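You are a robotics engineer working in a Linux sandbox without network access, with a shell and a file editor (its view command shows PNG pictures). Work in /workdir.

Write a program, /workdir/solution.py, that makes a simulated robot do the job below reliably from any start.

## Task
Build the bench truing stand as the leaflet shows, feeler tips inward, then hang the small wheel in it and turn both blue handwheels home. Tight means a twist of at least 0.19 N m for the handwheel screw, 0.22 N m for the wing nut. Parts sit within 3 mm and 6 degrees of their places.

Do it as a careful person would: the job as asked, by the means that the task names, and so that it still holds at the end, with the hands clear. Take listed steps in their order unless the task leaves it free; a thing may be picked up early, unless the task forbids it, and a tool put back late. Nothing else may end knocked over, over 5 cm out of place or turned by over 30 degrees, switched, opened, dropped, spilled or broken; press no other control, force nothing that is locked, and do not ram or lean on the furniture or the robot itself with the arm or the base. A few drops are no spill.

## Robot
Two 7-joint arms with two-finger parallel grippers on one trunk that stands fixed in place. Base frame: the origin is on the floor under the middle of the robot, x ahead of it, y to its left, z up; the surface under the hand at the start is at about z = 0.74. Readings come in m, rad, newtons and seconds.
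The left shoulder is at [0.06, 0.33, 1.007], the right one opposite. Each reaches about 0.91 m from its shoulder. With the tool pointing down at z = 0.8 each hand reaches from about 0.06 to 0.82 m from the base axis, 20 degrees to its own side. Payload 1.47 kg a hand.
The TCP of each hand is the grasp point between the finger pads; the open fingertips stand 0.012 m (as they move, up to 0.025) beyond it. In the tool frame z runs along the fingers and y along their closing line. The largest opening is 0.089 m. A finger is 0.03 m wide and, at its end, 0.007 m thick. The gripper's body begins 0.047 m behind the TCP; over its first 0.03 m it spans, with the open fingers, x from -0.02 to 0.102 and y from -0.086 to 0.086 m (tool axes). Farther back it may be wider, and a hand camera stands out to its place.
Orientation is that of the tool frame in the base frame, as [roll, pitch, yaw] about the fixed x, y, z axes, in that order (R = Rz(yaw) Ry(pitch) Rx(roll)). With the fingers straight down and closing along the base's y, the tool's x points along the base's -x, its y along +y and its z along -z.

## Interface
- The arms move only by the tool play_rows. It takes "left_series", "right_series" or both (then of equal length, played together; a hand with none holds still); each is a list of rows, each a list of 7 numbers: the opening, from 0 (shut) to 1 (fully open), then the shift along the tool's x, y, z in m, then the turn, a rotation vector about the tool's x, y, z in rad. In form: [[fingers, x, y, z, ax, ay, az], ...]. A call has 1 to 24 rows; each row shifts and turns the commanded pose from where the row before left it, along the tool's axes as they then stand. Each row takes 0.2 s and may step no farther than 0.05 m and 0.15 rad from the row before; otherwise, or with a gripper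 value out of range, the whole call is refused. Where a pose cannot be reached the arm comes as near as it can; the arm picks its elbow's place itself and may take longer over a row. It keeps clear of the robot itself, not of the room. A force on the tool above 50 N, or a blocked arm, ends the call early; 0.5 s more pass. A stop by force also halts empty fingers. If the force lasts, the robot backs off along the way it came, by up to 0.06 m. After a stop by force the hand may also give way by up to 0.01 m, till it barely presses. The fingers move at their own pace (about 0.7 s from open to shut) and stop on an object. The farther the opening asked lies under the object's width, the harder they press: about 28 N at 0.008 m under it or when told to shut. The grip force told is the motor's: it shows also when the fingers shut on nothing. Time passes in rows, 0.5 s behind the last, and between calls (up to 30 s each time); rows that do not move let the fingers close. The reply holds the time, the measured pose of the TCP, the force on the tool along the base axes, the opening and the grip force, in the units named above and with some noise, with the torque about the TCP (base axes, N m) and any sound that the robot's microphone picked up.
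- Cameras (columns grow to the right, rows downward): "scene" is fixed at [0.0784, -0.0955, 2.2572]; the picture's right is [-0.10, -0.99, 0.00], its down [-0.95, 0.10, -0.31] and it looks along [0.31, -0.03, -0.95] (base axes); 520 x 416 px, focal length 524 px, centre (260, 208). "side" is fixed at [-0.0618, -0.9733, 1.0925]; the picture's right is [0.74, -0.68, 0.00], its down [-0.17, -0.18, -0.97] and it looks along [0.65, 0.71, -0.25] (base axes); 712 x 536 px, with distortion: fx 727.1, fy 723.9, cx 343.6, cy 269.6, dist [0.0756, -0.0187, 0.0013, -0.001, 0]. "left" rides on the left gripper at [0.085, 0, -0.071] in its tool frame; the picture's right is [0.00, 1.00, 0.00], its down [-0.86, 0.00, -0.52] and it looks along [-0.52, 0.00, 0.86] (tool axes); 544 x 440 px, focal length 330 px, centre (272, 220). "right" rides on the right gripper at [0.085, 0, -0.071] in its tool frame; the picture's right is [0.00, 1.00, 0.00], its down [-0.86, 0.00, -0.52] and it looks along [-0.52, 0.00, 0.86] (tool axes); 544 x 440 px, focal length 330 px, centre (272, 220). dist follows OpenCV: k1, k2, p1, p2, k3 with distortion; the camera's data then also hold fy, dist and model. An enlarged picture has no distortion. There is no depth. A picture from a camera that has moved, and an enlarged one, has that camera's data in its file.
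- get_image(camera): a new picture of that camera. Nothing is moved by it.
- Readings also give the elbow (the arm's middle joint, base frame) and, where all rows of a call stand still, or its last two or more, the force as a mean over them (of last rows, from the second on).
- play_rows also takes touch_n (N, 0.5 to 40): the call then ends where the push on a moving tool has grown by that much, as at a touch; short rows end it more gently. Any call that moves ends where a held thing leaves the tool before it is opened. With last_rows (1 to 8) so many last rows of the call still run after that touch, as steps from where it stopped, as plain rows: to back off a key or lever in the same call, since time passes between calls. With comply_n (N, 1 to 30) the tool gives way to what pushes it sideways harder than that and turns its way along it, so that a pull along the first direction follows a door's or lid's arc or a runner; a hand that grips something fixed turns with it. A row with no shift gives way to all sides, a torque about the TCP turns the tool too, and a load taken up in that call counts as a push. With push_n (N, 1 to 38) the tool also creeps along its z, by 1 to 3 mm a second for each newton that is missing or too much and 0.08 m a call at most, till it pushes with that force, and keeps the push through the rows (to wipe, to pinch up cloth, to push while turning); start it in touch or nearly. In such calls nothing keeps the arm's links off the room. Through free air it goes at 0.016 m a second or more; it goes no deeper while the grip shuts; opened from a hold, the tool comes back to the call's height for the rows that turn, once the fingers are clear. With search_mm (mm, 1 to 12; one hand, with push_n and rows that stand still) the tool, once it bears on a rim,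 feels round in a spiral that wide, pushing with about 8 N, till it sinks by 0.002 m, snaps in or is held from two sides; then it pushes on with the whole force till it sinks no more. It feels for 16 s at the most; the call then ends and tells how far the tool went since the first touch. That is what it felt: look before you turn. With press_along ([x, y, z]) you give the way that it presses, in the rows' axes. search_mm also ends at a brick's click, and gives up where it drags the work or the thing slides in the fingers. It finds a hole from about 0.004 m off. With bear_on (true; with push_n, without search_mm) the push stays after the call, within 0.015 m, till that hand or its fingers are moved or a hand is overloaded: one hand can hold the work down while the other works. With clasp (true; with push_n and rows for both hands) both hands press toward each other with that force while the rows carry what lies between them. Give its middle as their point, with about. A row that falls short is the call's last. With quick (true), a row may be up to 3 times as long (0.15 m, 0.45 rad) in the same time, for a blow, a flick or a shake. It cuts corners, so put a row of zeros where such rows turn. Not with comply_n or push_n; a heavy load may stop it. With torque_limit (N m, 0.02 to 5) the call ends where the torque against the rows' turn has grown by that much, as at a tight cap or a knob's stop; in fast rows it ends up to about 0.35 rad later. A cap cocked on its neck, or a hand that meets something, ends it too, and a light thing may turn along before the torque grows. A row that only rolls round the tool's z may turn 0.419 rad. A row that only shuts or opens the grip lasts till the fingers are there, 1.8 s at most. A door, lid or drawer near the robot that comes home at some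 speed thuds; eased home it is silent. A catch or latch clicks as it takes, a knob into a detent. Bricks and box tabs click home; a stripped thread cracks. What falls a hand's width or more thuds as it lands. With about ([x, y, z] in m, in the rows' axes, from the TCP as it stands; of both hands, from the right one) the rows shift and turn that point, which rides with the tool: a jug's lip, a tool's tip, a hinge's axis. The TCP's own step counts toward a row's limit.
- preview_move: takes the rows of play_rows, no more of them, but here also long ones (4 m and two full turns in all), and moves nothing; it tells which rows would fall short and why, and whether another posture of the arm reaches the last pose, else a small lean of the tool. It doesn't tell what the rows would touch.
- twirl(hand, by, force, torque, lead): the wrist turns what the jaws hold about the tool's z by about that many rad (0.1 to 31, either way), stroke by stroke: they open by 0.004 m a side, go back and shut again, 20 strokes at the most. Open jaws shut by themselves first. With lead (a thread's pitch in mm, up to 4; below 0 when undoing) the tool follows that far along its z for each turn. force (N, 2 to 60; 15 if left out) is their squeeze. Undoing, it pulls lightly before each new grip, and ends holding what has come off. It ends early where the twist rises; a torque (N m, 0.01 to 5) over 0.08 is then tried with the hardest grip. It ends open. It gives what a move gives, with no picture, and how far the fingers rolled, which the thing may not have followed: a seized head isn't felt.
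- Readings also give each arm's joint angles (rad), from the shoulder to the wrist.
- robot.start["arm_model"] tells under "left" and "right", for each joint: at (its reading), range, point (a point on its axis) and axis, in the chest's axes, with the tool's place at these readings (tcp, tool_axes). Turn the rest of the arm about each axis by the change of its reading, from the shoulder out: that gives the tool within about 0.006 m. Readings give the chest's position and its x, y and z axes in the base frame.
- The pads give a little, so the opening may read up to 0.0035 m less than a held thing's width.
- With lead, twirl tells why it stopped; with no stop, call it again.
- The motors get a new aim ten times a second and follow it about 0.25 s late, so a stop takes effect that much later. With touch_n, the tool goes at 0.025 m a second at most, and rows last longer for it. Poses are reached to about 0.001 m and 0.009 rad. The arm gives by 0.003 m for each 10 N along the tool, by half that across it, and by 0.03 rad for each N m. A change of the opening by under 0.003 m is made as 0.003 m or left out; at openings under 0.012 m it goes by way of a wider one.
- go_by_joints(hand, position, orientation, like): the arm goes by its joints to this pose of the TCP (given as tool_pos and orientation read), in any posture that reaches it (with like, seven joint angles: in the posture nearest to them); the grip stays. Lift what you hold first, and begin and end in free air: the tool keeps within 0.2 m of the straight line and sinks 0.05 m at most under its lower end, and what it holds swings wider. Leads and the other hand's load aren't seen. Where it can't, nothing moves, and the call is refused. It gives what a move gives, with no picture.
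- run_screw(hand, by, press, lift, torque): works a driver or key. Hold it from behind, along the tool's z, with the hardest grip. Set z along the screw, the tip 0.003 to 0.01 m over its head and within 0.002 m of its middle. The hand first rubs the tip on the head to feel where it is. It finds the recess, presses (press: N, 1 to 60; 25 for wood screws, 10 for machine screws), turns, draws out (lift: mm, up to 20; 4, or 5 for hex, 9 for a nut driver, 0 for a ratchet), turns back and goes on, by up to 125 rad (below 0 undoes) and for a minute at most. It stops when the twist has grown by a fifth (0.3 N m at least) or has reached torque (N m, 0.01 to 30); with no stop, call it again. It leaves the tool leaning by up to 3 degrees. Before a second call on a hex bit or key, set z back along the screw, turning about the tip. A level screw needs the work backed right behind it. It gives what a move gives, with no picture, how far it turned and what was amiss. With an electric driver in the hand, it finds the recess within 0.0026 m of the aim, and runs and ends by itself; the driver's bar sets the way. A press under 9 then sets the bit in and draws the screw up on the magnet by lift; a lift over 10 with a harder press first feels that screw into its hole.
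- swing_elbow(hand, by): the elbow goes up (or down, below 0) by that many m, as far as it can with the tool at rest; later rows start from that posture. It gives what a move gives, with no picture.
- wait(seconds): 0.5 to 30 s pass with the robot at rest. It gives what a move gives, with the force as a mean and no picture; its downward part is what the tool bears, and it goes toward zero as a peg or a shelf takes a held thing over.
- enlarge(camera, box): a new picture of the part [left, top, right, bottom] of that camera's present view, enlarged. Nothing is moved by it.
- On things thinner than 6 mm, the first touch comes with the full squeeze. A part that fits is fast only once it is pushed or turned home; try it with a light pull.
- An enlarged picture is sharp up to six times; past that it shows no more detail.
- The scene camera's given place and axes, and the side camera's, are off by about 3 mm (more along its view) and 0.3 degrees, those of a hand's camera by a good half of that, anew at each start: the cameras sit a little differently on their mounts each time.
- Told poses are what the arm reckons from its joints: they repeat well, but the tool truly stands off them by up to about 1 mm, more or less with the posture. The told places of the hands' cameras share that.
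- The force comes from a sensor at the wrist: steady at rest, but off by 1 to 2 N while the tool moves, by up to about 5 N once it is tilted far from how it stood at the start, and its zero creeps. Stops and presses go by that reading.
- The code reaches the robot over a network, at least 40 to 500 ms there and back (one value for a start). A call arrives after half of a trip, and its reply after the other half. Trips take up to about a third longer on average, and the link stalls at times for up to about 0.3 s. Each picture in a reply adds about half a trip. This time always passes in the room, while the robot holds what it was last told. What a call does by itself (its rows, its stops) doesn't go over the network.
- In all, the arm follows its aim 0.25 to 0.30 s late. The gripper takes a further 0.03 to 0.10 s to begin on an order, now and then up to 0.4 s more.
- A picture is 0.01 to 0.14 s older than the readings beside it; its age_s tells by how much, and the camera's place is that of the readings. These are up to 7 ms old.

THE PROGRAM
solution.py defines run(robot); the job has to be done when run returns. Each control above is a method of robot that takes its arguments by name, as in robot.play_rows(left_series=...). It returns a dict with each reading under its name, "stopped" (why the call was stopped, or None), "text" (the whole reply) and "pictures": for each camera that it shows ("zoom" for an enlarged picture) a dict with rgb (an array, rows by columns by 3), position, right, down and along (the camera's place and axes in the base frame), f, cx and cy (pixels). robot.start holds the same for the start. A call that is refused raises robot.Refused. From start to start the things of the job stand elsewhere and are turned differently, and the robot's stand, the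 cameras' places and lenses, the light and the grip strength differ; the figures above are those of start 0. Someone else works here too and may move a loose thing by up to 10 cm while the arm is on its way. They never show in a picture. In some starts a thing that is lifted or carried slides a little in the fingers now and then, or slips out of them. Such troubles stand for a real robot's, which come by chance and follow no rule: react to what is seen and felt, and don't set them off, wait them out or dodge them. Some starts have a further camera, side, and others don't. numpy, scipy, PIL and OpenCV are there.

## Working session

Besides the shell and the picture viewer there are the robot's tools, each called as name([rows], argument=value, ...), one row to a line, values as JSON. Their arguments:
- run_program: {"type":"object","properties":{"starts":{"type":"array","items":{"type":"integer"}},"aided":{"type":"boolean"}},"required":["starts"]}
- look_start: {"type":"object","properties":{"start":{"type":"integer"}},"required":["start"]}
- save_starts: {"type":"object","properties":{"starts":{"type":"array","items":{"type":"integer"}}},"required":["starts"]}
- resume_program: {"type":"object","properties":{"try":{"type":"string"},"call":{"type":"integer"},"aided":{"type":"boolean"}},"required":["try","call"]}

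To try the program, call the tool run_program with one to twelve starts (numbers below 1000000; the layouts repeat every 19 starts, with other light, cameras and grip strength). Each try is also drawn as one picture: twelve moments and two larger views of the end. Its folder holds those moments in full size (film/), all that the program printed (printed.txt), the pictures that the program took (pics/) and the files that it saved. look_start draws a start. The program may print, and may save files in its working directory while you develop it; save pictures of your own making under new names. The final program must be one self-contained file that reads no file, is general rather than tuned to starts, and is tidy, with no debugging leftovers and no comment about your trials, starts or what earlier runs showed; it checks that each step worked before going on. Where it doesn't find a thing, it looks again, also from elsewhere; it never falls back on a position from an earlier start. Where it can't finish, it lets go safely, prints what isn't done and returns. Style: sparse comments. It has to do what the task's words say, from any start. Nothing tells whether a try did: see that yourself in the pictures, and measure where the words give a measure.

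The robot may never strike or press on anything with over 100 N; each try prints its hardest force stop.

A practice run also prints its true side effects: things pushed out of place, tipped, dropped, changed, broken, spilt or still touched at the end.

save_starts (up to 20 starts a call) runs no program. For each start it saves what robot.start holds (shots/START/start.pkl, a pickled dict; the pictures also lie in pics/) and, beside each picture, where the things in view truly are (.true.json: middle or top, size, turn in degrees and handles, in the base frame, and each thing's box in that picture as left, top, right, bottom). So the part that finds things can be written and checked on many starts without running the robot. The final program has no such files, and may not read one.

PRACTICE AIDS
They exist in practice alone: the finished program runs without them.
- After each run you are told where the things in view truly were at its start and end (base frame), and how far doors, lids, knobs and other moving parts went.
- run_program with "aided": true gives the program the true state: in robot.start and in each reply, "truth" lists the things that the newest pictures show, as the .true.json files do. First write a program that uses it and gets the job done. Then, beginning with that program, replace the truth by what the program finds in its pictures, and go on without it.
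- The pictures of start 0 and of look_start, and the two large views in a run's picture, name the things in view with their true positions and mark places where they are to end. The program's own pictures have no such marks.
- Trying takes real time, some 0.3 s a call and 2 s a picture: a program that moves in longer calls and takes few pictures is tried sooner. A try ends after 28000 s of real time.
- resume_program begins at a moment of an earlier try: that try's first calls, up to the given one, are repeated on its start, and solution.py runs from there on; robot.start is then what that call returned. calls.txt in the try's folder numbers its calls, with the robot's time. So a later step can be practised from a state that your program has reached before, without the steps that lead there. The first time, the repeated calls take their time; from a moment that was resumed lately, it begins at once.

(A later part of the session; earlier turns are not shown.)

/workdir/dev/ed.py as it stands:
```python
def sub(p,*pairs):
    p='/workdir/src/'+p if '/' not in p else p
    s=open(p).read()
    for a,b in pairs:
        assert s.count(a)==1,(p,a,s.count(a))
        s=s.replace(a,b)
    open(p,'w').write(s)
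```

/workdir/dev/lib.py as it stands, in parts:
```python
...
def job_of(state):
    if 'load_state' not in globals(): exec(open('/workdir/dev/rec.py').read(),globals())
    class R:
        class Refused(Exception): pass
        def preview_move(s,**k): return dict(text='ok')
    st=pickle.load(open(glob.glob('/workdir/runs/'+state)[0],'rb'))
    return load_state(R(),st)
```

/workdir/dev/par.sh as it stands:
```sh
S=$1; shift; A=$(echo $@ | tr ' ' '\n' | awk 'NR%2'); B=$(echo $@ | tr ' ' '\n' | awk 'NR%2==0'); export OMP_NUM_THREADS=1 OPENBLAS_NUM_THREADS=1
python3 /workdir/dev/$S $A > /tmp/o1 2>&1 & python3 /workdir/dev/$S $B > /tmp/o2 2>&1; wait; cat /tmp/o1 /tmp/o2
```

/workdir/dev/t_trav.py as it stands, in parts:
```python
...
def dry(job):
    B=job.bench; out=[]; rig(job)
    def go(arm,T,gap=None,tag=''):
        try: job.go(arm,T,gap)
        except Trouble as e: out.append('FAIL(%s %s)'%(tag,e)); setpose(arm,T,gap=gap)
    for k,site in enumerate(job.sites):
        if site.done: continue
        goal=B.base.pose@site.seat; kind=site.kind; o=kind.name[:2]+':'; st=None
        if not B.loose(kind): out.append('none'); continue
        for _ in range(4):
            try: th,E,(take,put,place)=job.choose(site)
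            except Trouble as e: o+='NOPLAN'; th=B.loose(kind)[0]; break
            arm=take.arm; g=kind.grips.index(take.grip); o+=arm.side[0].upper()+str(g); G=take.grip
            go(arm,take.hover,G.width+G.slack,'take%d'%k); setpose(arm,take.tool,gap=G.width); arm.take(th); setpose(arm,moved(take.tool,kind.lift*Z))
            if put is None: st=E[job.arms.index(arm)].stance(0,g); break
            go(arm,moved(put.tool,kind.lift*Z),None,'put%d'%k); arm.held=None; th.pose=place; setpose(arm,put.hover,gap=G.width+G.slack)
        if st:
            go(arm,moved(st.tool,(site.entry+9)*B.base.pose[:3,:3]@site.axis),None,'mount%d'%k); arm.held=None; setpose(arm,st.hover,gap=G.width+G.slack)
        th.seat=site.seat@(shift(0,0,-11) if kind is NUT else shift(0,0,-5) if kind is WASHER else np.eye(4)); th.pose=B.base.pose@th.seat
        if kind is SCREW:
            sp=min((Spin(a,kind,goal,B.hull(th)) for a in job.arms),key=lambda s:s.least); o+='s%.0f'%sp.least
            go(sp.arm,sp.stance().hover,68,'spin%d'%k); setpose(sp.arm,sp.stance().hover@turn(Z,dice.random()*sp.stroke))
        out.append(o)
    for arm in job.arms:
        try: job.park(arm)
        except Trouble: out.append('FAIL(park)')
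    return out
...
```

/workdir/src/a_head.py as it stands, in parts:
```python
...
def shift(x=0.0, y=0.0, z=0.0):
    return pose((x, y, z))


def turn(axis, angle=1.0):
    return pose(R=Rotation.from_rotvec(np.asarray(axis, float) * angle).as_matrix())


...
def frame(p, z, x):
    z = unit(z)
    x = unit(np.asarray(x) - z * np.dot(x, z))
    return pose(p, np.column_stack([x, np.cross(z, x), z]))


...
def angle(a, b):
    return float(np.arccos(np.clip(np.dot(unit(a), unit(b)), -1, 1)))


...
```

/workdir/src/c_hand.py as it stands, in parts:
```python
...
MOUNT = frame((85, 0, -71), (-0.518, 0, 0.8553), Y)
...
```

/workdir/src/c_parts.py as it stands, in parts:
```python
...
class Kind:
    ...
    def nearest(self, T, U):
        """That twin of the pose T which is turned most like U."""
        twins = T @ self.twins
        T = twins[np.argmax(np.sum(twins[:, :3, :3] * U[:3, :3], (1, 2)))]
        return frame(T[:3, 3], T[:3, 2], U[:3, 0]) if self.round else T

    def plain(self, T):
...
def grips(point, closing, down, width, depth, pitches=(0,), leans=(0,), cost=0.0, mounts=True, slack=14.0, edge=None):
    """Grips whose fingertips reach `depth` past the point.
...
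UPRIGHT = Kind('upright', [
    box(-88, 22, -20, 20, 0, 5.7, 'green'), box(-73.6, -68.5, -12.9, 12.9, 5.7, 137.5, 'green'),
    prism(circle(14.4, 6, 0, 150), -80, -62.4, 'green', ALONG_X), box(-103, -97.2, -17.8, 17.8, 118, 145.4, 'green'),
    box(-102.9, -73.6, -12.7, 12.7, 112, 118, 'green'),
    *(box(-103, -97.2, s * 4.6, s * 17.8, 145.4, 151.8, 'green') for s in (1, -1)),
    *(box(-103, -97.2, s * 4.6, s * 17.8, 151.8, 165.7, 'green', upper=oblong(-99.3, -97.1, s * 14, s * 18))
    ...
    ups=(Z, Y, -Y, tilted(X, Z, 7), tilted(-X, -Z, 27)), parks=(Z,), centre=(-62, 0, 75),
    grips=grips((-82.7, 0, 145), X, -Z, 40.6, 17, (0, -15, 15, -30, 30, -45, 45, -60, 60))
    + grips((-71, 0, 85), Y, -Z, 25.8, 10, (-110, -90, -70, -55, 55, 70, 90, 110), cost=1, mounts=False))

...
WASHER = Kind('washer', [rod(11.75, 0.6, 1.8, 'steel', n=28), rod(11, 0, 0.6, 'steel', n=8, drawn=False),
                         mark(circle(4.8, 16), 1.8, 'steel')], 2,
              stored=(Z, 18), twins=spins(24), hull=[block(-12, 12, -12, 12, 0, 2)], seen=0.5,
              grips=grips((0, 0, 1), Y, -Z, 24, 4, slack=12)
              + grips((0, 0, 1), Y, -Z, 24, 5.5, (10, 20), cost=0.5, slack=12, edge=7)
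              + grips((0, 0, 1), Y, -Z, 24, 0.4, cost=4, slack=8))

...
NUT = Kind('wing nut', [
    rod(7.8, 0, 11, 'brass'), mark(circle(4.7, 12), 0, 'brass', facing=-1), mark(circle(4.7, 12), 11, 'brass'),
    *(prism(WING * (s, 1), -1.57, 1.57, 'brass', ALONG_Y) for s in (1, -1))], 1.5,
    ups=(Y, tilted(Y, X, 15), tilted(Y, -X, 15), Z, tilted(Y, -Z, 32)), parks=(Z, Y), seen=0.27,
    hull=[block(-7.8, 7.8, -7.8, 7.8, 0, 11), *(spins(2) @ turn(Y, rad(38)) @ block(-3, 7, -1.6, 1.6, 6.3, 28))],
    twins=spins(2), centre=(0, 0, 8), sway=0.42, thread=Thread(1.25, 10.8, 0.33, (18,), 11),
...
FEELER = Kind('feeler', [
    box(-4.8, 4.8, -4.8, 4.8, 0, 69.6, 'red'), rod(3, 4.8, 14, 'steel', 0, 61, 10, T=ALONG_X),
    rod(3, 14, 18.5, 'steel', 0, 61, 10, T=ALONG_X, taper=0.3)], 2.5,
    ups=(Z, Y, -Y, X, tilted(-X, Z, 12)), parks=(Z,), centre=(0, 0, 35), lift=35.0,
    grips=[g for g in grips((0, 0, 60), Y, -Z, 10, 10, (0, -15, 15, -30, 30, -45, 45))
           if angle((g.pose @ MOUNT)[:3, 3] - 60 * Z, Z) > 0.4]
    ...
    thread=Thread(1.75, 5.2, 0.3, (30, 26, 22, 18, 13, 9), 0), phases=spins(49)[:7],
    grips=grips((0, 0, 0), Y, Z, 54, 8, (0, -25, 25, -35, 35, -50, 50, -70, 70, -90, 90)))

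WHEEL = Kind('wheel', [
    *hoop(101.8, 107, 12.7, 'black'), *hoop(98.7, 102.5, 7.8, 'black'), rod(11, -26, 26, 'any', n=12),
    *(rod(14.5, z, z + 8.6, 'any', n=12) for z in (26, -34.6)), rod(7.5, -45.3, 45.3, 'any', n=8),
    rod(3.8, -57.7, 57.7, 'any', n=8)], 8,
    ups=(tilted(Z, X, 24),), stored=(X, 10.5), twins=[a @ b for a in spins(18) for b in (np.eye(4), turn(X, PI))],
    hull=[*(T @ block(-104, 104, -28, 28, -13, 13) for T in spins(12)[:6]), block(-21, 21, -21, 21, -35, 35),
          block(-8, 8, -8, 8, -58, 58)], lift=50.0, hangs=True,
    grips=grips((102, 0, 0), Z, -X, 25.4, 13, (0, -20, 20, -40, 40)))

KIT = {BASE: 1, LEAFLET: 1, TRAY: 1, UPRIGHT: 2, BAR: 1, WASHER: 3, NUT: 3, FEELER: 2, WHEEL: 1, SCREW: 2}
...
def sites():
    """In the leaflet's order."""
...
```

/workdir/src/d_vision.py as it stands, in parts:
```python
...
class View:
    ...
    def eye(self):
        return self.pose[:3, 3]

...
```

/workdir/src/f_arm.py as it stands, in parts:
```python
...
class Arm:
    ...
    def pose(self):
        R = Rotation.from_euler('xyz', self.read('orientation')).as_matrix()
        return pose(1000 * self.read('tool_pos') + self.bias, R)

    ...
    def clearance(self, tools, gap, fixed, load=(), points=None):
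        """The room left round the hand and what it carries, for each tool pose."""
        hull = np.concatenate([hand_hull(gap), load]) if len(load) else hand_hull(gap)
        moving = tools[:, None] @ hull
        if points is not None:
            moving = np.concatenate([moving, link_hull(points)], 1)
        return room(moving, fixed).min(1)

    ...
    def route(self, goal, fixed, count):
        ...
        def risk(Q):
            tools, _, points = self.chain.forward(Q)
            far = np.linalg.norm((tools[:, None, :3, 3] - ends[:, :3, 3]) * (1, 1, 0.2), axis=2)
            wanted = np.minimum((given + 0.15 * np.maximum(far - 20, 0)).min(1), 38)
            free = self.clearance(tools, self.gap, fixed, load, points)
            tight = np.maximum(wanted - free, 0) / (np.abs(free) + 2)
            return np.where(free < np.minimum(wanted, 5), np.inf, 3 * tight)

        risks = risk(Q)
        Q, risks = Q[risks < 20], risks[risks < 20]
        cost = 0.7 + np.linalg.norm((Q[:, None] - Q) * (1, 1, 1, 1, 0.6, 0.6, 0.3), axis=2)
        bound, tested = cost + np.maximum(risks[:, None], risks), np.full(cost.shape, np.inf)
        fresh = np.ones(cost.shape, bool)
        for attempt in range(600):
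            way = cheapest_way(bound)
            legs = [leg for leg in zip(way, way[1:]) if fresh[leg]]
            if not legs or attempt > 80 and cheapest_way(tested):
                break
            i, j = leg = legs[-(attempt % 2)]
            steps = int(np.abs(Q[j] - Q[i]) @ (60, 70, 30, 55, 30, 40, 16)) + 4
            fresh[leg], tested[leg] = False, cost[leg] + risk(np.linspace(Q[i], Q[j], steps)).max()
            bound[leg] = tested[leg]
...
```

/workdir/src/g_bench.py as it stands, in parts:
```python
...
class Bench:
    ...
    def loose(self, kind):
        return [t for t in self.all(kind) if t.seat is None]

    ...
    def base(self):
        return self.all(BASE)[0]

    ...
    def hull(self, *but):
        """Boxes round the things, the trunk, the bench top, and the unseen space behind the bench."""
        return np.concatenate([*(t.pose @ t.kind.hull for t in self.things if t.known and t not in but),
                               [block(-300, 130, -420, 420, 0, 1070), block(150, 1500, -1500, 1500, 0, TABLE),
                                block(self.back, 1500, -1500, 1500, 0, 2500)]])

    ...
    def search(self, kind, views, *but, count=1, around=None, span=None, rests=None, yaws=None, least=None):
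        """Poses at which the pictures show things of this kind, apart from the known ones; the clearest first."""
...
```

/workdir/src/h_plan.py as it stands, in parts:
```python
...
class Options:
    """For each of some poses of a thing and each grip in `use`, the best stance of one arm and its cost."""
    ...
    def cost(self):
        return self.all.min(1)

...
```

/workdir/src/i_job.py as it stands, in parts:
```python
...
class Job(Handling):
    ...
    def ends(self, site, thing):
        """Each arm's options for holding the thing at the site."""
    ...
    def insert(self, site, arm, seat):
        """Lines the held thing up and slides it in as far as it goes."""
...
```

```bash
cd /workdir; python3 - <<'E'
import sys; sys.path.insert(0,'dev')
from ed import sub
sub('c_parts.py',
("""        return frame(T[:3, 3], T[:3, 2], U[:3, 0]) if self.round else T
""","""        R = T[:3, :3].T @ U[:3, :3]
        return T @ turn(Z, np.arctan2(R[1, 0] - R[0, 1], R[0, 0] + R[1, 1])) if self.round else T
"""),
("""              + grips((0, 0, 1), Y, -Z, 24, 0.4, cost=4, slack=8))""",
"""              + [g for g in grips((0, 0, 1), Y, -Z, 24, 0.4, (30, 40), cost=4, slack=8, edge=15.3) if g.pose[2, 0] > 0])"""),
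("""    grips=grips((-82.7, 0, 145), X, -Z, 40.6, 17, (0, -15, 15, -30, 30, -45, 45, -60, 60))
""","""    grips=grips((-82.7, 0, 145), X, -Z, 40.6, 24, (0, -15, 15, -30, 30, -45, 45, -60, 60))
"""),
("grips((0, 0, 60), Y, -Z, 10, 10, (0,","grips((0, 0, 60), Y, -Z, 10, 20, (0,"),
("grips=grips((0, 0, 0), Y, Z, 54, 8, (0, -25, 25, -35, 35, -50, 50, -70, 70, -90, 90)))",
 "grips=grips((0, 0, 0), Y, Z, 54, 8) + grips((0, 0, 0), Y, Z, 54, 15, (-25, 25, -35, 35, -50, 50, -70, 70, -90, 90)))"),
("25.4, 13, (0, -20","25.4, 24, (0, -20"),
)
sub('f_arm.py',
("""        bound, tested = cost + np.maximum(risks[:, None], risks), np.full(cost.shape, np.inf)
        fresh = np.ones(cost.shape, bool)
""","""        risks, tested, fresh = np.maximum(risks[:, None], risks), np.full(cost.shape, np.inf), np.ones(cost.shape, bool)
        for share in 0.5, 0.2, 0.8:
            for pairs in np.array_split(np.argwhere(np.triu((risks < 20) & (cost > 1.1))), len(Q) ** 2 // 600 + 1):
                i, j = pairs.T
                risks[i, j] = risks[j, i] = np.maximum(risks[i, j], risk(Q[i] + share * (Q[j] - Q[i])))
        bound = cost + risks
"""))
E
python3 - <<'E'
import sys; sys.path.insert(0,'/workdir/dev')
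from lib import *
for k in KIT: print(k.name,len(k.grips),[ (round(g.width),g.depth,round(np.degrees(angle(g.pose[:3,2],-Z)))) for g in k.grips][:24] if k in(UPRIGHT,WASHER,FEELER,WHEEL) else '')
for g in WASHER.grips[6:]: print(g.pose)
E
python3 dev/t_r1.py 2>&1 | tail -32
```

```text
base 0 
leaflet 0 
tray 0 
upright 15 [(41, 24, 0), (41, 24, 0), (41, 24, 15), (41, 24, 15), (41, 24, 15), (41, 24, 15), (26, 10, 110), (26, 10, 110), (26, 10, 90), (26, 10, 90), (26, 10, 55), (26, 10, 55), (26, 10, 70), (26, 10, 70), (26, 10, 90)]
gauge bar 24 
washer 8 [(24, 4, 0), (24, 4, 0), (24, 5.5, 10), (24, 5.5, 10), (24, 5.5, 20), (24, 5.5, 20), (24, 0.4, 30), (24, 0.4, 40)]
wing nut 74 
feeler 14 [(10, 20, 0), (10, 20, 0), (10, 20, 15), (10, 20, 15), (10, 20, 15), (10, 20, 15), (10, 20, 30), (10, 20, 30), (10, 20, 45), (10, 20, 45), (10, 4, 90), (10, 4, 90), (10, 4, 90), (10, 4, 90)]
wheel 10 [(25, 24, 90), (25, 24, 90), (25, 24, 90), (25, 24, 90), (25, 24, 90), (25, 24, 90), (25, 24, 90), (25, 24, 90), (25, 24, 90), (25, 24, 90)]
handwheel 22 
[[-0.87  0.   -0.5  -1.04]
 [ 0.    1.    0.    0.  ]
 [ 0.5   0.   -0.87 29.79]
 [ 0.    0.    0.    1.  ]]
[[-0.77  0.   -0.64  3.93]
 [ 0.    1.    0.    0.  ]
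 [ 0.64  0.   -0.77 29.49]
 [ 0.    0.    0.    1.  ]]
base [495.  89. 763.] True; leaflet [719. 128. 873.] True; tray [ 578. -295.  754.] True; gauge bar [ 468. -438.  751.] True; upright [557. 197. 849.] True; upright [553. -21. 849.] True; feeler [ 489. -323.  785.] True; feeler [ 489. -267.  785.] True; washer [ 609. -266.  759.] True; washer [ 554. -266.  759.] True; washer [ 663. -267.  759.] True; wheel [628. 497. 858.] True; chock [628. 497. 762.] True; handwheel [392. 354. 773.] True; cradle [389. 365. 758.] True; handwheel [ 402. -233.  773.] True; cradle [ 400. -244.  758.] True; wing nut [ 335. -245.  748.] True; wing nut [ 689. -163.  748.] True; wing nut [ 723. -324.  748.] True; 
 [ 476. -451.  765.] [[476.0, -451.0, 855.0], [544.0, -195.0, 939.0], [427.0, 70.0, 1028.0], [437.0, 90.0, 820.0]] [np.float32(20.0), np.float32(22.0), np.float32(33.0), np.float32(9.0)]

 [ 476. -451.  765.] [[476.0, -451.0, 905.0], [507.0, -199.0, 925.0], [386.0, 44.0, 944.0], [437.0, 90.0, 820.0]] [np.float32(20.0), np.float32(40.0), np.float32(23.0), np.float32(9.0)]

 [ 476. -451.  765.] [[476.0, -451.0, 855.0], [516.0, -217.0, 930.0], [410.0, 10.0, 1011.0], [437.0, 90.0, 820.0]] [np.float32(20.0), np.float32(23.0), np.float32(39.0), np.float32(9.0)]

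 [ 476. -451.  765.] [[519.0, -449.0, 930.0], [491.0, -173.0, 919.0], [316.0, 31.0, 909.0], [437.0, 90.0, 820.0]] [np.float32(20.0), np.float32(40.0), np.float32(40.0), np.float32(9.0)]

 [ 476. -451.  765.] [[476.0, -451.0, 965.0], [543.0, -192.0, 984.0], [437.0, 90.0, 990.0], [437.0, 90.0, 820.0]] [np.float32(20.0), np.float32(40.0), np.float32(32.0), np.float32(9.0)]

 [ 476. -451.  765.] [[476.0, -451.0, 905.0], [506.0, -202.0, 887.0], [388.0, 37.0, 864.0], [437.0, 90.0, 820.0]] [np.float32(20.0), np.float32(40.0), np.float32(31.0), np.float32(9.0)]
[[-0.28  0.18  0.    2.38  0.    0.58  0.74]
 [-0.28  0.05  0.    2.34  0.    0.76  0.74]
 [ 0.83  0.24 -0.    1.56 -0.    1.35 -2.3 ]
 [ 0.84  0.49 -0.    1.83 -0.    0.83 -2.29]]
['tray/13@0:20', 'table/12@0:30']
['upright/0@30:33', 'feeler/13@3:22']
['base/12@39:9', 'upright/13@25:27', 'upright/13@25:27']
[[-0.28  0.18  0.    2.38  0.    0.58  0.74]
 [-0.28  0.05  0.    2.34  0.    0.76  0.74]
 [ 0.77  0.02  0.    1.9   0.    1.2  -2.36]
 [ 0.84  0.49 -0.    1.83 -0.    0.83 -2.29]]
['tray/13@0:20', 'table/12@0:30']
['feeler/13@2:23']
['base/12@39:9', 'upright/13@39:28', 'upright/13@39:28']
```

```bash
cd /workdir; python3 - <<'E'
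import sys; sys.path.insert(0,'dev')
from ed import sub
sub('c_parts.py',
("""    grips=grips((-82.7, 0, 145), X, -Z, 40.6, 24, (0, -15, 15, -30, 30, -45, 45, -60, 60))
""","""    grips=grips((-82.7, 0, 145), X, -Z, 40.6, 24, (0, -15, 15))
    + grips((-82.7, 0, 145), X, -Z, 40.6, 17, (-30, 30, -45, 45, -60, 60), cost=0.5)
"""))
sub('f_arm.py',("given + 0.15 * np.maximum","given + 0.22 * np.maximum"))
E
time bash dev/par.sh t_trav.py 031_start39 031_start40 031_start41 031_start42 031_start43 031_start45 028_start35 028_start36
```

```text
Traceback (most recent call last):
  File "/workdir/dev/t_trav.py", line 56, in <module>
    ST.clear(); out=dry(job); S=[s for s in ST if s['free']]
                    ~~~^^^^^
  File "/workdir/dev/t_trav.py", line 28, in dry
    try: th,E,(take,put,place)=job.choose(site)
                               ~~~~~~~~~~^^^^^^
  File "/workdir/src/i_job.py", line 309, in choose
    self.seek(thing)
    ~~~~~~~~~^^^^^^^
  File "/workdir/src/i_job.py", line 133, in seek
    for view in self.spy(last, kind.shape.radius):
                ~~~~~~~~^^^^^^^^^^^^^^^^^^^^^^^^^
  File "/workdir/src/i_job.py", line 91, in spy
    yield arm.look(point, 125 + radius)
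          ~~~~~~~~^^^^^^^^^^^^^^^^^^^^^
  File "/workdir/src/f_arm.py", line 253, in look
    return self.view(self.robot.enlarge(camera=self.side, box=part)['pictures']['zoom'])
                     ^^^^^^^^^^^^^^^^^^
AttributeError: 'R' object has no attribute 'enlarge'
Traceback (most recent call last):
  File "/workdir/dev/t_trav.py", line 56, in <module>
    ST.clear(); out=dry(job); S=[s for s in ST if s['free']]
                    ~~~^^^^^
  File "/workdir/dev/t_trav.py", line 28, in dry
    try: th,E,(take,put,place)=job.choose(site)
                               ~~~~~~~~~~^^^^^^
  File "/workdir/src/i_job.py", line 309, in choose
    self.seek(thing)
    ~~~~~~~~~^^^^^^^
  File "/workdir/src/i_job.py", line 133, in seek
    for view in self.spy(last, kind.shape.radius):
                ~~~~~~~~^^^^^^^^^^^^^^^^^^^^^^^^^
  File "/workdir/src/i_job.py", line 91, in spy
    yield arm.look(point, 125 + radius)
          ~~~~~~~~^^^^^^^^^^^^^^^^^^^^^
  File "/workdir/src/f_arm.py", line 253, in look
    return self.view(self.robot.enlarge(camera=self.side, box=part)['pictures']['zoom'])
                     ^^^^^^^^^^^^^^^^^^
AttributeError: 'R' object has no attribute 'enlarge'
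real	0m13.277s
user	0m25.082s
sys	0m0.924s
```

```bash
cd /workdir; python3 - <<'E'
import sys; sys.path.insert(0,'dev')
from ed import sub
sub('/workdir/dev/t_trav.py',("o+='NOPLAN'; th=B.loose(kind)[0]; break","o+='NOPLAN'; th=B.loose(kind)[0]; [setattr(t,'known',True) for t in B.things]; break"))
E
time bash dev/par.sh t_trav.py 031_start39 031_start40 031_start41 031_start42 031_start43 031_start45 028_start35 028_start36
```

```text
39 up:L1 up:R4 ga:R9 wa:R3 wa:R0 wa:R0 wi:R19L0 wi:R3L0 wi:R17L0 fe:NOPLAN fe:NOPLAN wh:L3 ha:L11s1 ha:L19s2 | n 41 hops 101 t 193 cpu 8 max 0.4 [[-1.0, 2.0], [-1.0, 2.0]]
41 up:L5 up:R4 ga:R0 wa:R2 wa:R0 wa:R0 wi:R30L3R0 wi:R29L0 wi:R29L0 fe:NOPLAN fe:NOPLAN wh:L3 ha:L11s1 ha:R12s1 | n 43 hops 106 t 198 cpu 10 max 0.4 [[-2.0, 5.0], [-1.0, 2.0]]
43 up:L3 up:R4 ga:R1 wa:R2 wa:R0 wa:R0 wi:R29R0 wi:R2R3L0 wi:R29L0 fe:NOPLAN fe:NOPLAN wh:L3 ha:L12s1 ha:R19s1 | n 41 hops 101 t 201 cpu 8 max 0.4 [[-2.0, 7.0], [-1.0, 6.0]]
35 up:L3 up:R4 ga:R0 wa:R4 wa:R2 wa:R0 wi:R64L29R0 wi:R29L0 wi:R50R3L0 fe:NOPLAN fe:NOPLAN wh:L3 ha:L15s1 ha:R11s1 | n 45 hops 111 t 215 cpu 8 max 0.5 [[-3.0, 16.0], [-1.0, 2.0]]
40 up:L3 up:R4 ga:R1 wa:L4 wa:R2 wa:R0 wi:R3L0 wi:L3L0 wi:R3L0 fe:NOPLAN fe:NOPLAN wh:L3 ha:L11s1 ha:L19s1 | n 41 hops 102 t 194 cpu 10 max 0.5 [[-1.0, 6.0], [-1.0, 10.0]]
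42 up:L3 up:R4 ga:R1 wa:L5 wa:L4 wa:R1 wi:L41R3L0 wi:R2R3L0 wi:R28L0 fe:NOPLAN fe:NOPLAN wh:L3 ha:L16s1 ha:L19s2 | n 49 hops 125 t 236 cpu 10 max 0.4 [[-2.0, 6.0], [-2.0, 5.0]]
45 up:L3 up:R4 ga:R0 wa:R1 wa:R1 wa:R0 wi:R2L3R0 wi:R66R3L0 wi:R29L0 fe:NOPLAN fe:NOPLAN wh:L3 ha:R19s1 ha:R15s1 | n 47 hops 115 t 217 cpu 10 max 0.4 [[-2.0, 5.0], [-1.0, 2.0]]
36 up:L1 up:R4 ga:R0 wa:L5 wa:R2 wa:R1 wi:R20R3L0 wi:R3L0 wi:R17R0 fe:NOPLAN fe:NOPLAN wh:L3 ha:L15s1 ha:L19s2 | n 45 hops 101 t 197 cpu 8 max 0.4 [[-3.0, 5.0], [-1.0, 0.0]]
real	1m27.798s
user	2m43.533s
sys	0m4.441s
```

```bash
cd /workdir; cat > dev/t_fe.py <<'E'
from t_trav import *
for rn in ('031_start39','031_start41'):
    job=job_of(rn+'/state_0_*'); B=job.bench
    for site in job.sites[:9]:
        th=B.loose(site.kind)[0]; th.seat=site.seat@(shift(0,0,-11) if site.kind is NUT else np.eye(4)); th.pose=B.base.pose@th.seat
    for depth in (10,13,16,20):
        P=(0,-8,8,-15,15,-22,22,-30,30,-45,45)
        FEELER.grips=[g for g in grips((0, 0, 60), Y, -Z, 10, depth, P) if angle((g.pose @ MOUNT)[:3, 3] - 60 * Z, Z) > 0.4]
        if depth==10: print([(round(np.degrees(np.arctan2(g.pose[0,2],-g.pose[2,2]))),int(np.sign(g.pose[0,0]))) for g in FEELER.grips])
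        for site in job.sites[9:10]:
            th=B.loose(FEELER)[0]
            E=job.ends(site,th); print(depth,np.min([e.cost[0] for e in E],0).round(1))
        print('   take',np.min([Options(a,FEELER,[th.pose],B.hull(th),35*Z).cost[0] for a in job.arms],0).round(1))
E
python3 dev/t_fe.py
```

```text
[(0, -1), (0, 1), (8, -1), (8, 1), (-8, -1), (-8, 1), (15, -1), (15, 1), (-15, -1), (-15, 1), (22, -1), (-22, 1), (30, -1), (-30, 1), (45, -1), (-45, 1)]
10 [inf inf inf inf inf inf inf inf 5.9 6.5 inf 3.2 inf inf inf inf]
   take [0.1 inf 0.  inf 1.4 inf 0.  inf 3.9 inf 0.1 inf 0.1 inf 0.3 inf]
13 [inf inf inf inf inf inf inf inf inf inf inf inf 3.  3.7 inf inf inf inf]
   take [0.1 inf 0.  inf 1.5 inf 0.  inf 4.  inf 0.1 inf inf inf 0.1 inf 0.3 inf]
16 [inf inf inf inf inf inf inf inf inf inf inf inf 3.  3.7 inf inf inf inf]
   take [0.1 inf 0.  inf 1.6 inf 0.  inf 4.2 inf 0.1 inf 7.7 inf 0.1 inf 0.3 inf]
20 [inf inf inf inf inf inf inf inf inf inf inf inf 3.4 4.  inf inf inf inf]
   take [0.1 inf 0.  inf 1.7 inf 0.  inf 4.4 inf 0.1 inf 8.  inf 0.1 inf 0.3 inf]
[(0, -1), (0, 1), (8, -1), (8, 1), (-8, -1), (-8, 1), (15, -1), (15, 1), (-15, -1), (-15, 1), (22, -1), (-22, 1), (30, -1), (-30, 1), (45, -1), (-45, 1)]
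10 [inf inf inf inf inf inf inf inf 5.9 6.5 inf 3.2 inf inf inf inf]
   take [0.  inf 0.  inf 0.  inf 0.  inf 1.5 5.4 0.1 7.5 0.1 8.3 0.3 inf]
13 [inf inf inf inf inf inf inf inf inf inf inf inf 2.7 3.7 inf inf inf inf]
   take [0.  inf 0.  inf 0.  inf 0.  inf 1.7 5.6 0.1 inf 5.  7.5 0.1 8.4 0.3 inf]
16 [inf inf inf inf inf inf inf inf inf inf inf inf 2.7 3.7 inf inf inf inf]
   take [0.  inf 0.  inf 0.1 inf 0.  inf 1.8 5.7 0.1 inf 5.  7.4 0.1 8.6 0.3 inf]
20 [inf inf inf inf inf inf inf inf inf inf inf inf  3.  4. inf inf inf inf]
   take [ 0.   inf  0.   inf  0.2  inf  0.   inf  2.   5.8  0.1  inf  5.1  7.4  0.1  8.7  0.3 18.5]
```

```bash
cd /workdir; cat > dev/t_fe.py <<'E'
from t_trav import *
for rn in ('031_start39',):
    job=job_of(rn+'/state_0_*'); B=job.bench
    for site in job.sites[:9]:
        th=B.loose(site.kind)[0]; th.seat=site.seat@(shift(0,0,-11) if site.kind is NUT else np.eye(4)); th.pose=B.base.pose@th.seat
    for depth in (10,16,20,24):
      o=[]
      for p in (14,16,18,20,22,24,26,28):
        FEELER.grips=grips((0, 0, 60), Y, -Z, 10, depth, (p,-p))
        site=job.sites[9]; th=B.loose(FEELER)[0]
        fx=B.hull(th); c=[job.arms[0].clearance((B.base.pose@site.seat@g.pose)[None],g.width+g.slack,fx)[0] for g in FEELER.grips]
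        o.append('%d:%s'%(p,np.array(c).round().astype(int)))
      print(depth,*o)
E
python3 dev/t_fe.py
```

```text
10 14:[  0   0 -17 -17] 16:[  3   3 -15 -15] 18:[  5   5 -13 -13] 20:[  5   5 -14 -14] 22:[  1   1 -15 -15] 24:[ -4  -4 -19 -19] 26:[ -6  -6 -19 -19] 28:[ -6  -6 -19 -19]
16 14:[ -1  -1 -17 -17] 16:[  1   1 -15 -15] 18:[  3   3 -17 -17] 20:[  5   5 -17 -17] 22:[  1   1 -17 -17] 24:[ -4  -4 -17 -17] 26:[ -6  -6 -19 -19] 28:[ -6  -6 -19 -19]
20 14:[ -2  -2 -17 -17] 16:[  0   0 -15 -15] 18:[  2   2 -17 -17] 20:[  4   4 -17 -17] 22:[  1   1 -17 -17] 24:[ -4  -4 -17 -17] 26:[ -6  -6 -17 -17] 28:[ -6  -6 -17 -17]
24 14:[ -3  -3 -17 -17] 16:[ -1  -1 -15 -15] 18:[  0   0 -17 -17] 20:[  2   2 -17 -17] 22:[  1   1 -17 -17] 24:[ -4  -4 -17 -17] 26:[ -6  -6 -17 -17] 28:[ -6  -6 -17 -17]
```

```bash
cd /workdir; python3 - <<'E'
import sys; sys.path.insert(0,'dev')
from ed import sub
sub('c_parts.py',("Y, -Z, 10, 20, (0, -15, 15, -30, 30, -45, 45))","Y, -Z, 10, 18, (0, -20, 20, -35, 35, -50, 50))"))
E
time bash dev/par.sh t_trav.py 031_start39 031_start40 031_start41 031_start42 031_start43 031_start45 028_start37 028_start38 028_start34 028_start44 025_start14 025_start15 025_start16 025_start17 025_start18 025_start31
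```

```text
39 up:L1 up:R4 ga:R9 wa:R3 wa:R0 wa:R0 wi:R19L0 wi:R3L0 wi:R17L0 fe:R0R4 fe:R0L4 wh:L3 ha:L11s1 ha:L19s2 | n 51 hops 122 t 228 cpu 11 max 0.5 [[-4.0, 16.0], [-1.0, 2.0]]
41 up:L5 up:R4 ga:R0 wa:R2 wa:R0 wa:R0 wi:R30L3R0 wi:R29L0 wi:R29L0 fe:R4 fe:R0L4 wh:L3 ha:L11s1 ha:R12s1 | n 51 hops 127 t 233 cpu 12 max 0.5 [[-1.0, 2.0], [-1.0, 6.0]]
43 up:L3 up:R4 ga:R1 wa:R2 wa:R0 wa:R0 wi:R29R0 wi:R2R3L0 wi:R29L0 fe:R4 fe:R0L4 wh:L3 ha:L12s1 ha:R19s1 | n 49 hops 119 t 232 cpu 11 max 0.5 [[-1.0, 7.0], [-1.0, 3.0]]
37 up:L1 up:R4 ga:R0 wa:R0 wa:R0 wa:R0 wi:R3R0 wi:R3L0 wi:R3L0 fe:L5 fe:R0L4 wh:L3 ha:L12s1 ha:L19s1 | n 47 hops 120 t 222 cpu 12 max 0.5 [[-1.0, 3.0], [-1.0, 6.0]]
34 up:L3 up:R4 ga:R0 wa:R7 wa:R2 wa:R0 wi:R3L0 wi:R66R3L0 wi:R3L0 fe:R4 fe:R4 wh:L3 ha:L15s1 ha:R15s1 | n 49 hops 111 t 215 cpu 12 max 0.6 [[-3.0, 5.0], [-0.0, 3.0]]
14 up:L1 up:R4 ga:R13 wa:R1 wa:R1 wa:R0 wi:R49L3R0 wi:R21R29L0 wi:R3L0 fe:R2R4 fe:R0L4 wh:L3 ha:L12s1 ha:R5s1 | n 55 hops 134 t 245 cpu 12 max 0.5 [[-2.0, 7.0], [-1.0, 15.0]]
16 up:L3 up:R4 ga:R0 wa:R4 wa:R2 wa:R0 wi:R64L3R0 wi:R29L0 wi:R50R3L0 fe:R4 fe:R5 wh:L3 ha:L15s1 ha:R11s1 | n 51 hops 125 t 239 cpu 9 max 0.4 [[-1.0, 6.0], [-1.0, 2.0]]
18 up:L1 up:R4 ga:R0 wa:R1 wa:R0 wa:R0 wi:R3R0 wi:R3L0 wi:R3L0 fe:L5 fe:R0L4 wh:L3 ha:L12s1 ha:L19s2 | n 46 hops 117 t 216 cpu 10 max 0.3 [[-2.0, 6.0], [-2.0, 6.0]]
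40 up:L3 up:R4 ga:R1 wa:L4 wa:R2 wa:R0 wi:R3L0 wi:L3L0 wi:R3L0 fe:R4 fe:R0L4 wh:L3 ha:L11s1 ha:L19s1 | n 49 hops 122 t 228 cpu 11 max 0.5 [[-1.0, 6.0], [-1.0, 10.0]]
42 up:L3 up:R4 ga:R1 wa:L5 wa:L4 wa:R1 wi:L41R3L0 wi:R2R3L0 wi:R28L0 fe:L5 fe:R0L4 wh:L3 ha:L16s1 ha:L19s2 | n 57 hops 147 t 275 cpu 13 max 0.4 [[-2.0, 6.0], [-1.0, 3.0]]
45 up:L3 up:R4 ga:R0 wa:R1 wa:R1 wa:R0 wi:R2L3R0 wi:R66R3L0 wi:R29L0 fe:R4 fe:R0L4 wh:L3 ha:R19s1 ha:R15s1 | n 55 hops 134 t 247 cpu 12 max 0.4 [[-2.0, 6.0], [-1.0, 4.0]]
38 up:L3 up:R4 ga:R0 wa:R2 wa:R4 wa:R0 wi:R29R0 wi:R28R0 wi:R3R0 fe:R4 fe:R4 wh:L4 ha:L15s2 ha:R19s1 | n 41 hops 93 t 173 cpu 10 max 0.6 [[-2.0, 16.0], [-1.0, 6.0]]
44 up:R4 up:L3 ga:R0 wa:R2 wa:L6 wa:R1 wi:R29L0 wi:R3L0 wi:R3L0 fe:R0L4 fe:R4 wh:L3 ha:L19s6 ha:L19s0 | n 55 hops 116 t 209 cpu 12 max 0.3 [[-2.0, 17.0], [-1.0, 2.0]]
15 up:L3 up:R4 ga:R0 wa:R7 wa:R2 wa:R0 wi:R3L0 wi:R66R3L0 wi:R21R3L0 fe:R4 fe:R4 wh:L3 ha:L15s1 ha:R15s1 | n 51 hops 115 t 225 cpu 11 max 0.5 [[-2.0, 7.0], [-1.0, 6.0]]
17 up:L1 up:R4 ga:R0 wa:L4 wa:R2 wa:R1 wi:R20R3L0 wi:R3L0 wi:R17R0 fe:L5 fe:R0L4 wh:L3 ha:L15s1 ha:L19s2 | n 53 hops 124 t 227 cpu 8 max 0.3 [[-1.0, 10.0], [-1.0, 7.0]]
31 up:L3 up:R4 ga:R0 wa:R5 wa:R2 wa:R0 wi:R56R3L0 wi:R28R0 wi:R3R0 fe:R4 fe:R4 wh:L3 ha:L19s1 ha:R19s1 | n 45 hops 102 t 208 cpu 9 max 0.4 [[-3.0, 5.0], [-1.0, 3.0]]
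real	3m2.142s
user	5m45.605s
sys	0m7.684s
```

```bash
cd /workdir; cat > /tmp/h.py <<'E'
import glob,re,collections
import numpy as np
D=collections.defaultdict(list)
for f in glob.glob('runs/028*/log.txt')+glob.glob('runs/031*/log.txt')+glob.glob('runs/027*/log.txt'):
    k=None
    for l in open(f):
        m=re.search(r'\] plan (.*?) (left|right) (\d+)',l)
        if m: k=m.group(1)
        m=re.search(r'\[(\d+) .*\] held ([\d.]+) ([\d.]+) (.*)',l)
        if m and k: D[k].append((float(m.group(2)),float(m.group(3)),f[5:16],m.group(1),m.group(4)))
for k,w in D.items():
    v=np.array([x[:2] for x in w]); print(k,len(v),np.percentile(v[:,0],[5,10,25,50,75,95]).round(2),np.percentile(v.max(1),[2,5,10,25,50]).round(2))
    if k!='wing nut':
      for x in sorted(w,key=lambda x:max(x[:2]))[:5]: print('    ',*x)
E
python3 /tmp/h.py
```

```text
upright 39 [0.12 0.13 0.25 0.45 0.47 0.52] [0.13 0.14 0.16 0.3  0.46]
     0.11 0.11 031_start41 38 [0.39 0.14 0.01] [-0.11  0.04 -0.41]
     0.13 0.11 031_start43 94 [-1.22  0.03 -0.01] [-0.   -0.15  0.83]
     0.07 0.14 031_start43 67 [0.44 0.35 0.  ] [-0.29  0.2   0.47]
     0.13 0.15 031_start41 58 [-0.65 -0.24 -0.02] [0.36 0.14 0.25]
     0.14 0.16 031_start43 91 [-1.06  0.08 -0.01] [-0.11 -0.24  0.73]
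gauge bar 11 [0.57 0.57 0.62 0.67 0.79 0.81] [0.57 0.58 0.59 0.64 0.72]
     0.57 0.57 028_start35 100 [-0.7  -0.08  0.02] [ 0.03 -0.12 -0.28]
     0.59 0.59 028_start37 103 [ 0.36 -0.16 -0.24] [-0.06 -0.03 -0.17]
     0.64 0.64 028_start34 103 [-0.57  0.03  0.05] [ 0.06 -0.11 -0.  ]
     0.64 0.64 031_start43 200 [-0.97 -0.21  0.06] [-0.06 -0.1  -0.1 ]
     0.67 0.67 031_start39 76 [0.05 0.04 0.14] [-0.42  0.06 -0.  ]
washer 27 [0.53 0.55 0.58 0.61 0.62 0.67] [0.54 0.55 0.57 0.62 0.63]
     0.53 0.51 028_start35 181 [-0.33  0.14  0.02] [-0.02  0.08  0.  ]
     0.54 0.53 028_start37 130 [-0.63 -0.12  0.02] [ 0.07  0.12 -0.01]
     0.55 0.56 028_start34 157 [-1.8   0.08 -0.08] [ 0.   -0.13  0.  ]
     0.58 0.57 028_start36 202 [-0.47  0.42 -0.  ] [-0.06  0.03  0.  ]
     0.53 0.58 031_start39 149 [-0.34 -0.03  0.04] [ 0.02  0.14 -0.  ]
wing nut 48 [0.23 0.25 0.28 0.5  0.6  0.7 ] [0.2  0.23 0.26 0.3  0.5 ]
feeler 9 [0.48 0.49 0.5  0.52 0.54 0.59] [0.47 0.48 0.49 0.5  0.52]
     0.47 0.46 028_start38 528 [-1.07 -0.06 -0.06] [ 0.01  0.2  -0.04]
     0.49 0.45 028_start34 570 [-0.44  0.07 -0.06] [ 0.01  0.13 -0.02]
     0.5 0.5 031_start39 457 [-0.13 -0.06 -0.04] [-0.1   0.13  0.02]
     0.51 0.5 031_start39 509 [-0.17  0.29 -0.05] [-0.01  0.25 -0.23]
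     0.52 0.49 028_start34 598 [-0.52  0.09 -0.04] [ 0.08  0.   -0.06]
wheel 10 [0.49 0.52 0.64 0.66 0.67 0.67] [0.5  0.54 0.61 0.64 0.66]
     0.47 0.44 031_start45 614 [-0.2   0.17 -0.01] [ 0.05  0.   -0.13]
     0.63 0.63 028_start34 624 [-0.6  -0.3  -0.07] [ 0.17  0.   -0.02]
     0.52 0.64 031_start45 627 [-1.11 -0.16  1.6 ] [-0.11 -0.    0.14]
     0.65 0.65 028_start38 588 [-0.54  0.52 -0.06] [ 0.12 -0.    0.02]
     0.66 0.66 028_start38 675 [-0.7  -0.31 -0.06] [ 0.05 -0.    0.02]
handwheel 13 [0.15 0.18 0.29 0.31 0.46 0.61] [0.41 0.42 0.43 0.44 0.49]
     0.16 0.41 031_start45 693 [-0.79  0.63  0.77] [ -1.39 -28.82   0.93]
     0.13 0.43 031_start45 735 [-1.13  0.21  0.88] [ -2.25 -28.73   0.35]
     0.38 0.43 031_start45 737 [-0.53 -0.12 -0.02] [ 0.05 -0.12 -0.29]
     0.4 0.44 031_start45 695 [-0.36 -0.02  0.06] [-0.05  0.03  0.32]
     0.46 0.45 031_start45 752 [ 0.79 -0.24  0.01] [ 0.13 -0.01 -0.17]
```

```bash
cd /workdir; cat mm; ./mm 4 0.62 031_start45/ov_069[35]* 031_start45/ov_073[57]* 031_start41/ov_00[35]8* 031_start43/ov_0067* 031_start43/ov_009[14]* 031_start45/ov_0614* 031_start45/ov_0627*; ./lg 031:45 680 760 150
```

```text
#!/usr/bin/env python3
import sys,glob,cv2
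sys.path.insert(0,'/workdir')
from mont import mont
a=sys.argv[1:]; cols=int(a[0]); sc=float(a[1]); fs=[f for g in a[2:] for f in sorted(glob.glob('/workdir/runs/'+g))]
print([f.split('/')[-1] for f in fs]); mont([cv2.imread(f) for f in fs],'/tmp/m.png',cols=cols,scale=sc)
['ov_0693_aim.png', 'ov_0695_aim.png', 'ov_0735_aim.png', 'ov_0737_aim.png', 'ov_0038_aim.png', 'ov_0067_aim.png', 'ov_0614_aim.png', 'ov_0627_aim.png']

681 relocate handwheel 0.76 (-0.1 -0.6 0.6) 0.04 ERR (9.4 -3.7 -1.6); 
687 gripped handwheel 54.00 (-0.2 -0.2 -0.1) (-1.2 -1.7 -0.6); 
693 held 0.16 0.41 (-0.8 0.6 0.8) (-1.4 -28.8 0.9); stand 0.44 (-0.9 -1.9 -0.3) 0.00; aim (-1.7 -9.1 1.9) ERR (8.7 -2 -17.2) B (-1 -0.3 0.7); 
695 held 0.40 0.44 (-0.4 -0 0.1) (-0.1 0 0.3); stand 0.45 (0.3 1.1 -0.3) 0.03; aim (0.2 1.4 0.2) ERR (8.2 -10.1 -19.1) B (-0.6 0.8 0.7); 
701 in 29.82 (-1.1 29.8 -1.5) (-1.3 -0.2 -0.3); 
702 felt 28.71 (1.6 28.7 -5.1) (-1.6 3.7 -3.4); 
705 held 0.30 0.49 (0.8 -0.7 -0.3) (-0.4 -30.4 -1.3); stand 0.42 (-0.2 -0.3 -0.2) -0.02; aim (2.4 -8.3 -3.4) ERR (8.7 -6 -19.3) B (-0.9 0.5 0.8); TROUBLE the handwheel cannot be lined up with its place; === site trouble; 
710 held 0.31 0.60 (1.2 0.4 1.5) (-0.6 -22.6 -0.5); 
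717 set down True (-1.1 5 9.8 9.7) (-0.6 -0.5 2.8) (-1 -0.3 -1.8) ERR (4.5 -3.3 -9.9); 
720 relocate handwheel 0.48 (-2.2 -1.8 0.1) 1.67 ERR (5 -0.9 -6.2); searched 0.75 (-2.3 -0.9 0.6) ERR (4.5 -1.5 -5.2); plan handwheel right 15 True; 
724 relocate handwheel 0.75 (0.1 0.4 0.5) 0.46 ERR (4.5 -1.2 -4.7); 
729 gripped handwheel 54.50 (-0.1 -0.2 -0.2) (-1.4 -1.7 -0.5); 
735 held 0.13 0.43 (-1.1 0.2 0.9) (-2.2 -28.7 0.3); stand 0.43 (0.5 -1.2 -0.5) -0.24; aim (0.1 -8.1 1.6) ERR (8.5 -1 -16.9) B (-1 -0.4 0.5); 
737 held 0.38 0.43 (-0.5 -0.1 -0) (0.1 -0.1 -0.3); stand 0.46 (-0.3 1 -0.2) 0.22; aim (-0.3 1.5 0.4) ERR (6.7 -10.9 -20.5) B (-0.8 0.3 0.8); 
743 in 29.96 (0 30 -0.3) (-1.8 -0.1 -0.2); 
744 felt 28.76 (0.1 28.8 -3.7) (-0.5 2.2 -2.3); 
747 held 0.28 0.49 (0.5 -0.1 1) (-2.1 -28.9 -0.6); stand 0.40 (0.2 0.1 -0.2) -0.02; aim (1.9 -8.2 -2.3) ERR (9.5 -7.1 -21.2) B (-0.7 0.5 0.8); TROUBLE the handwheel cannot be lined up with its place; === site trouble; 
752 held 0.46 0.45 (0.8 -0.2 0) (0.1 -0 -0.2); 
759 set down False (9.8 9.8 9.8 9.9) (2 0.8 -1.9) (-0.9 -0.3 -0.1) ERR (3.3 2.1 -15.5); 
```

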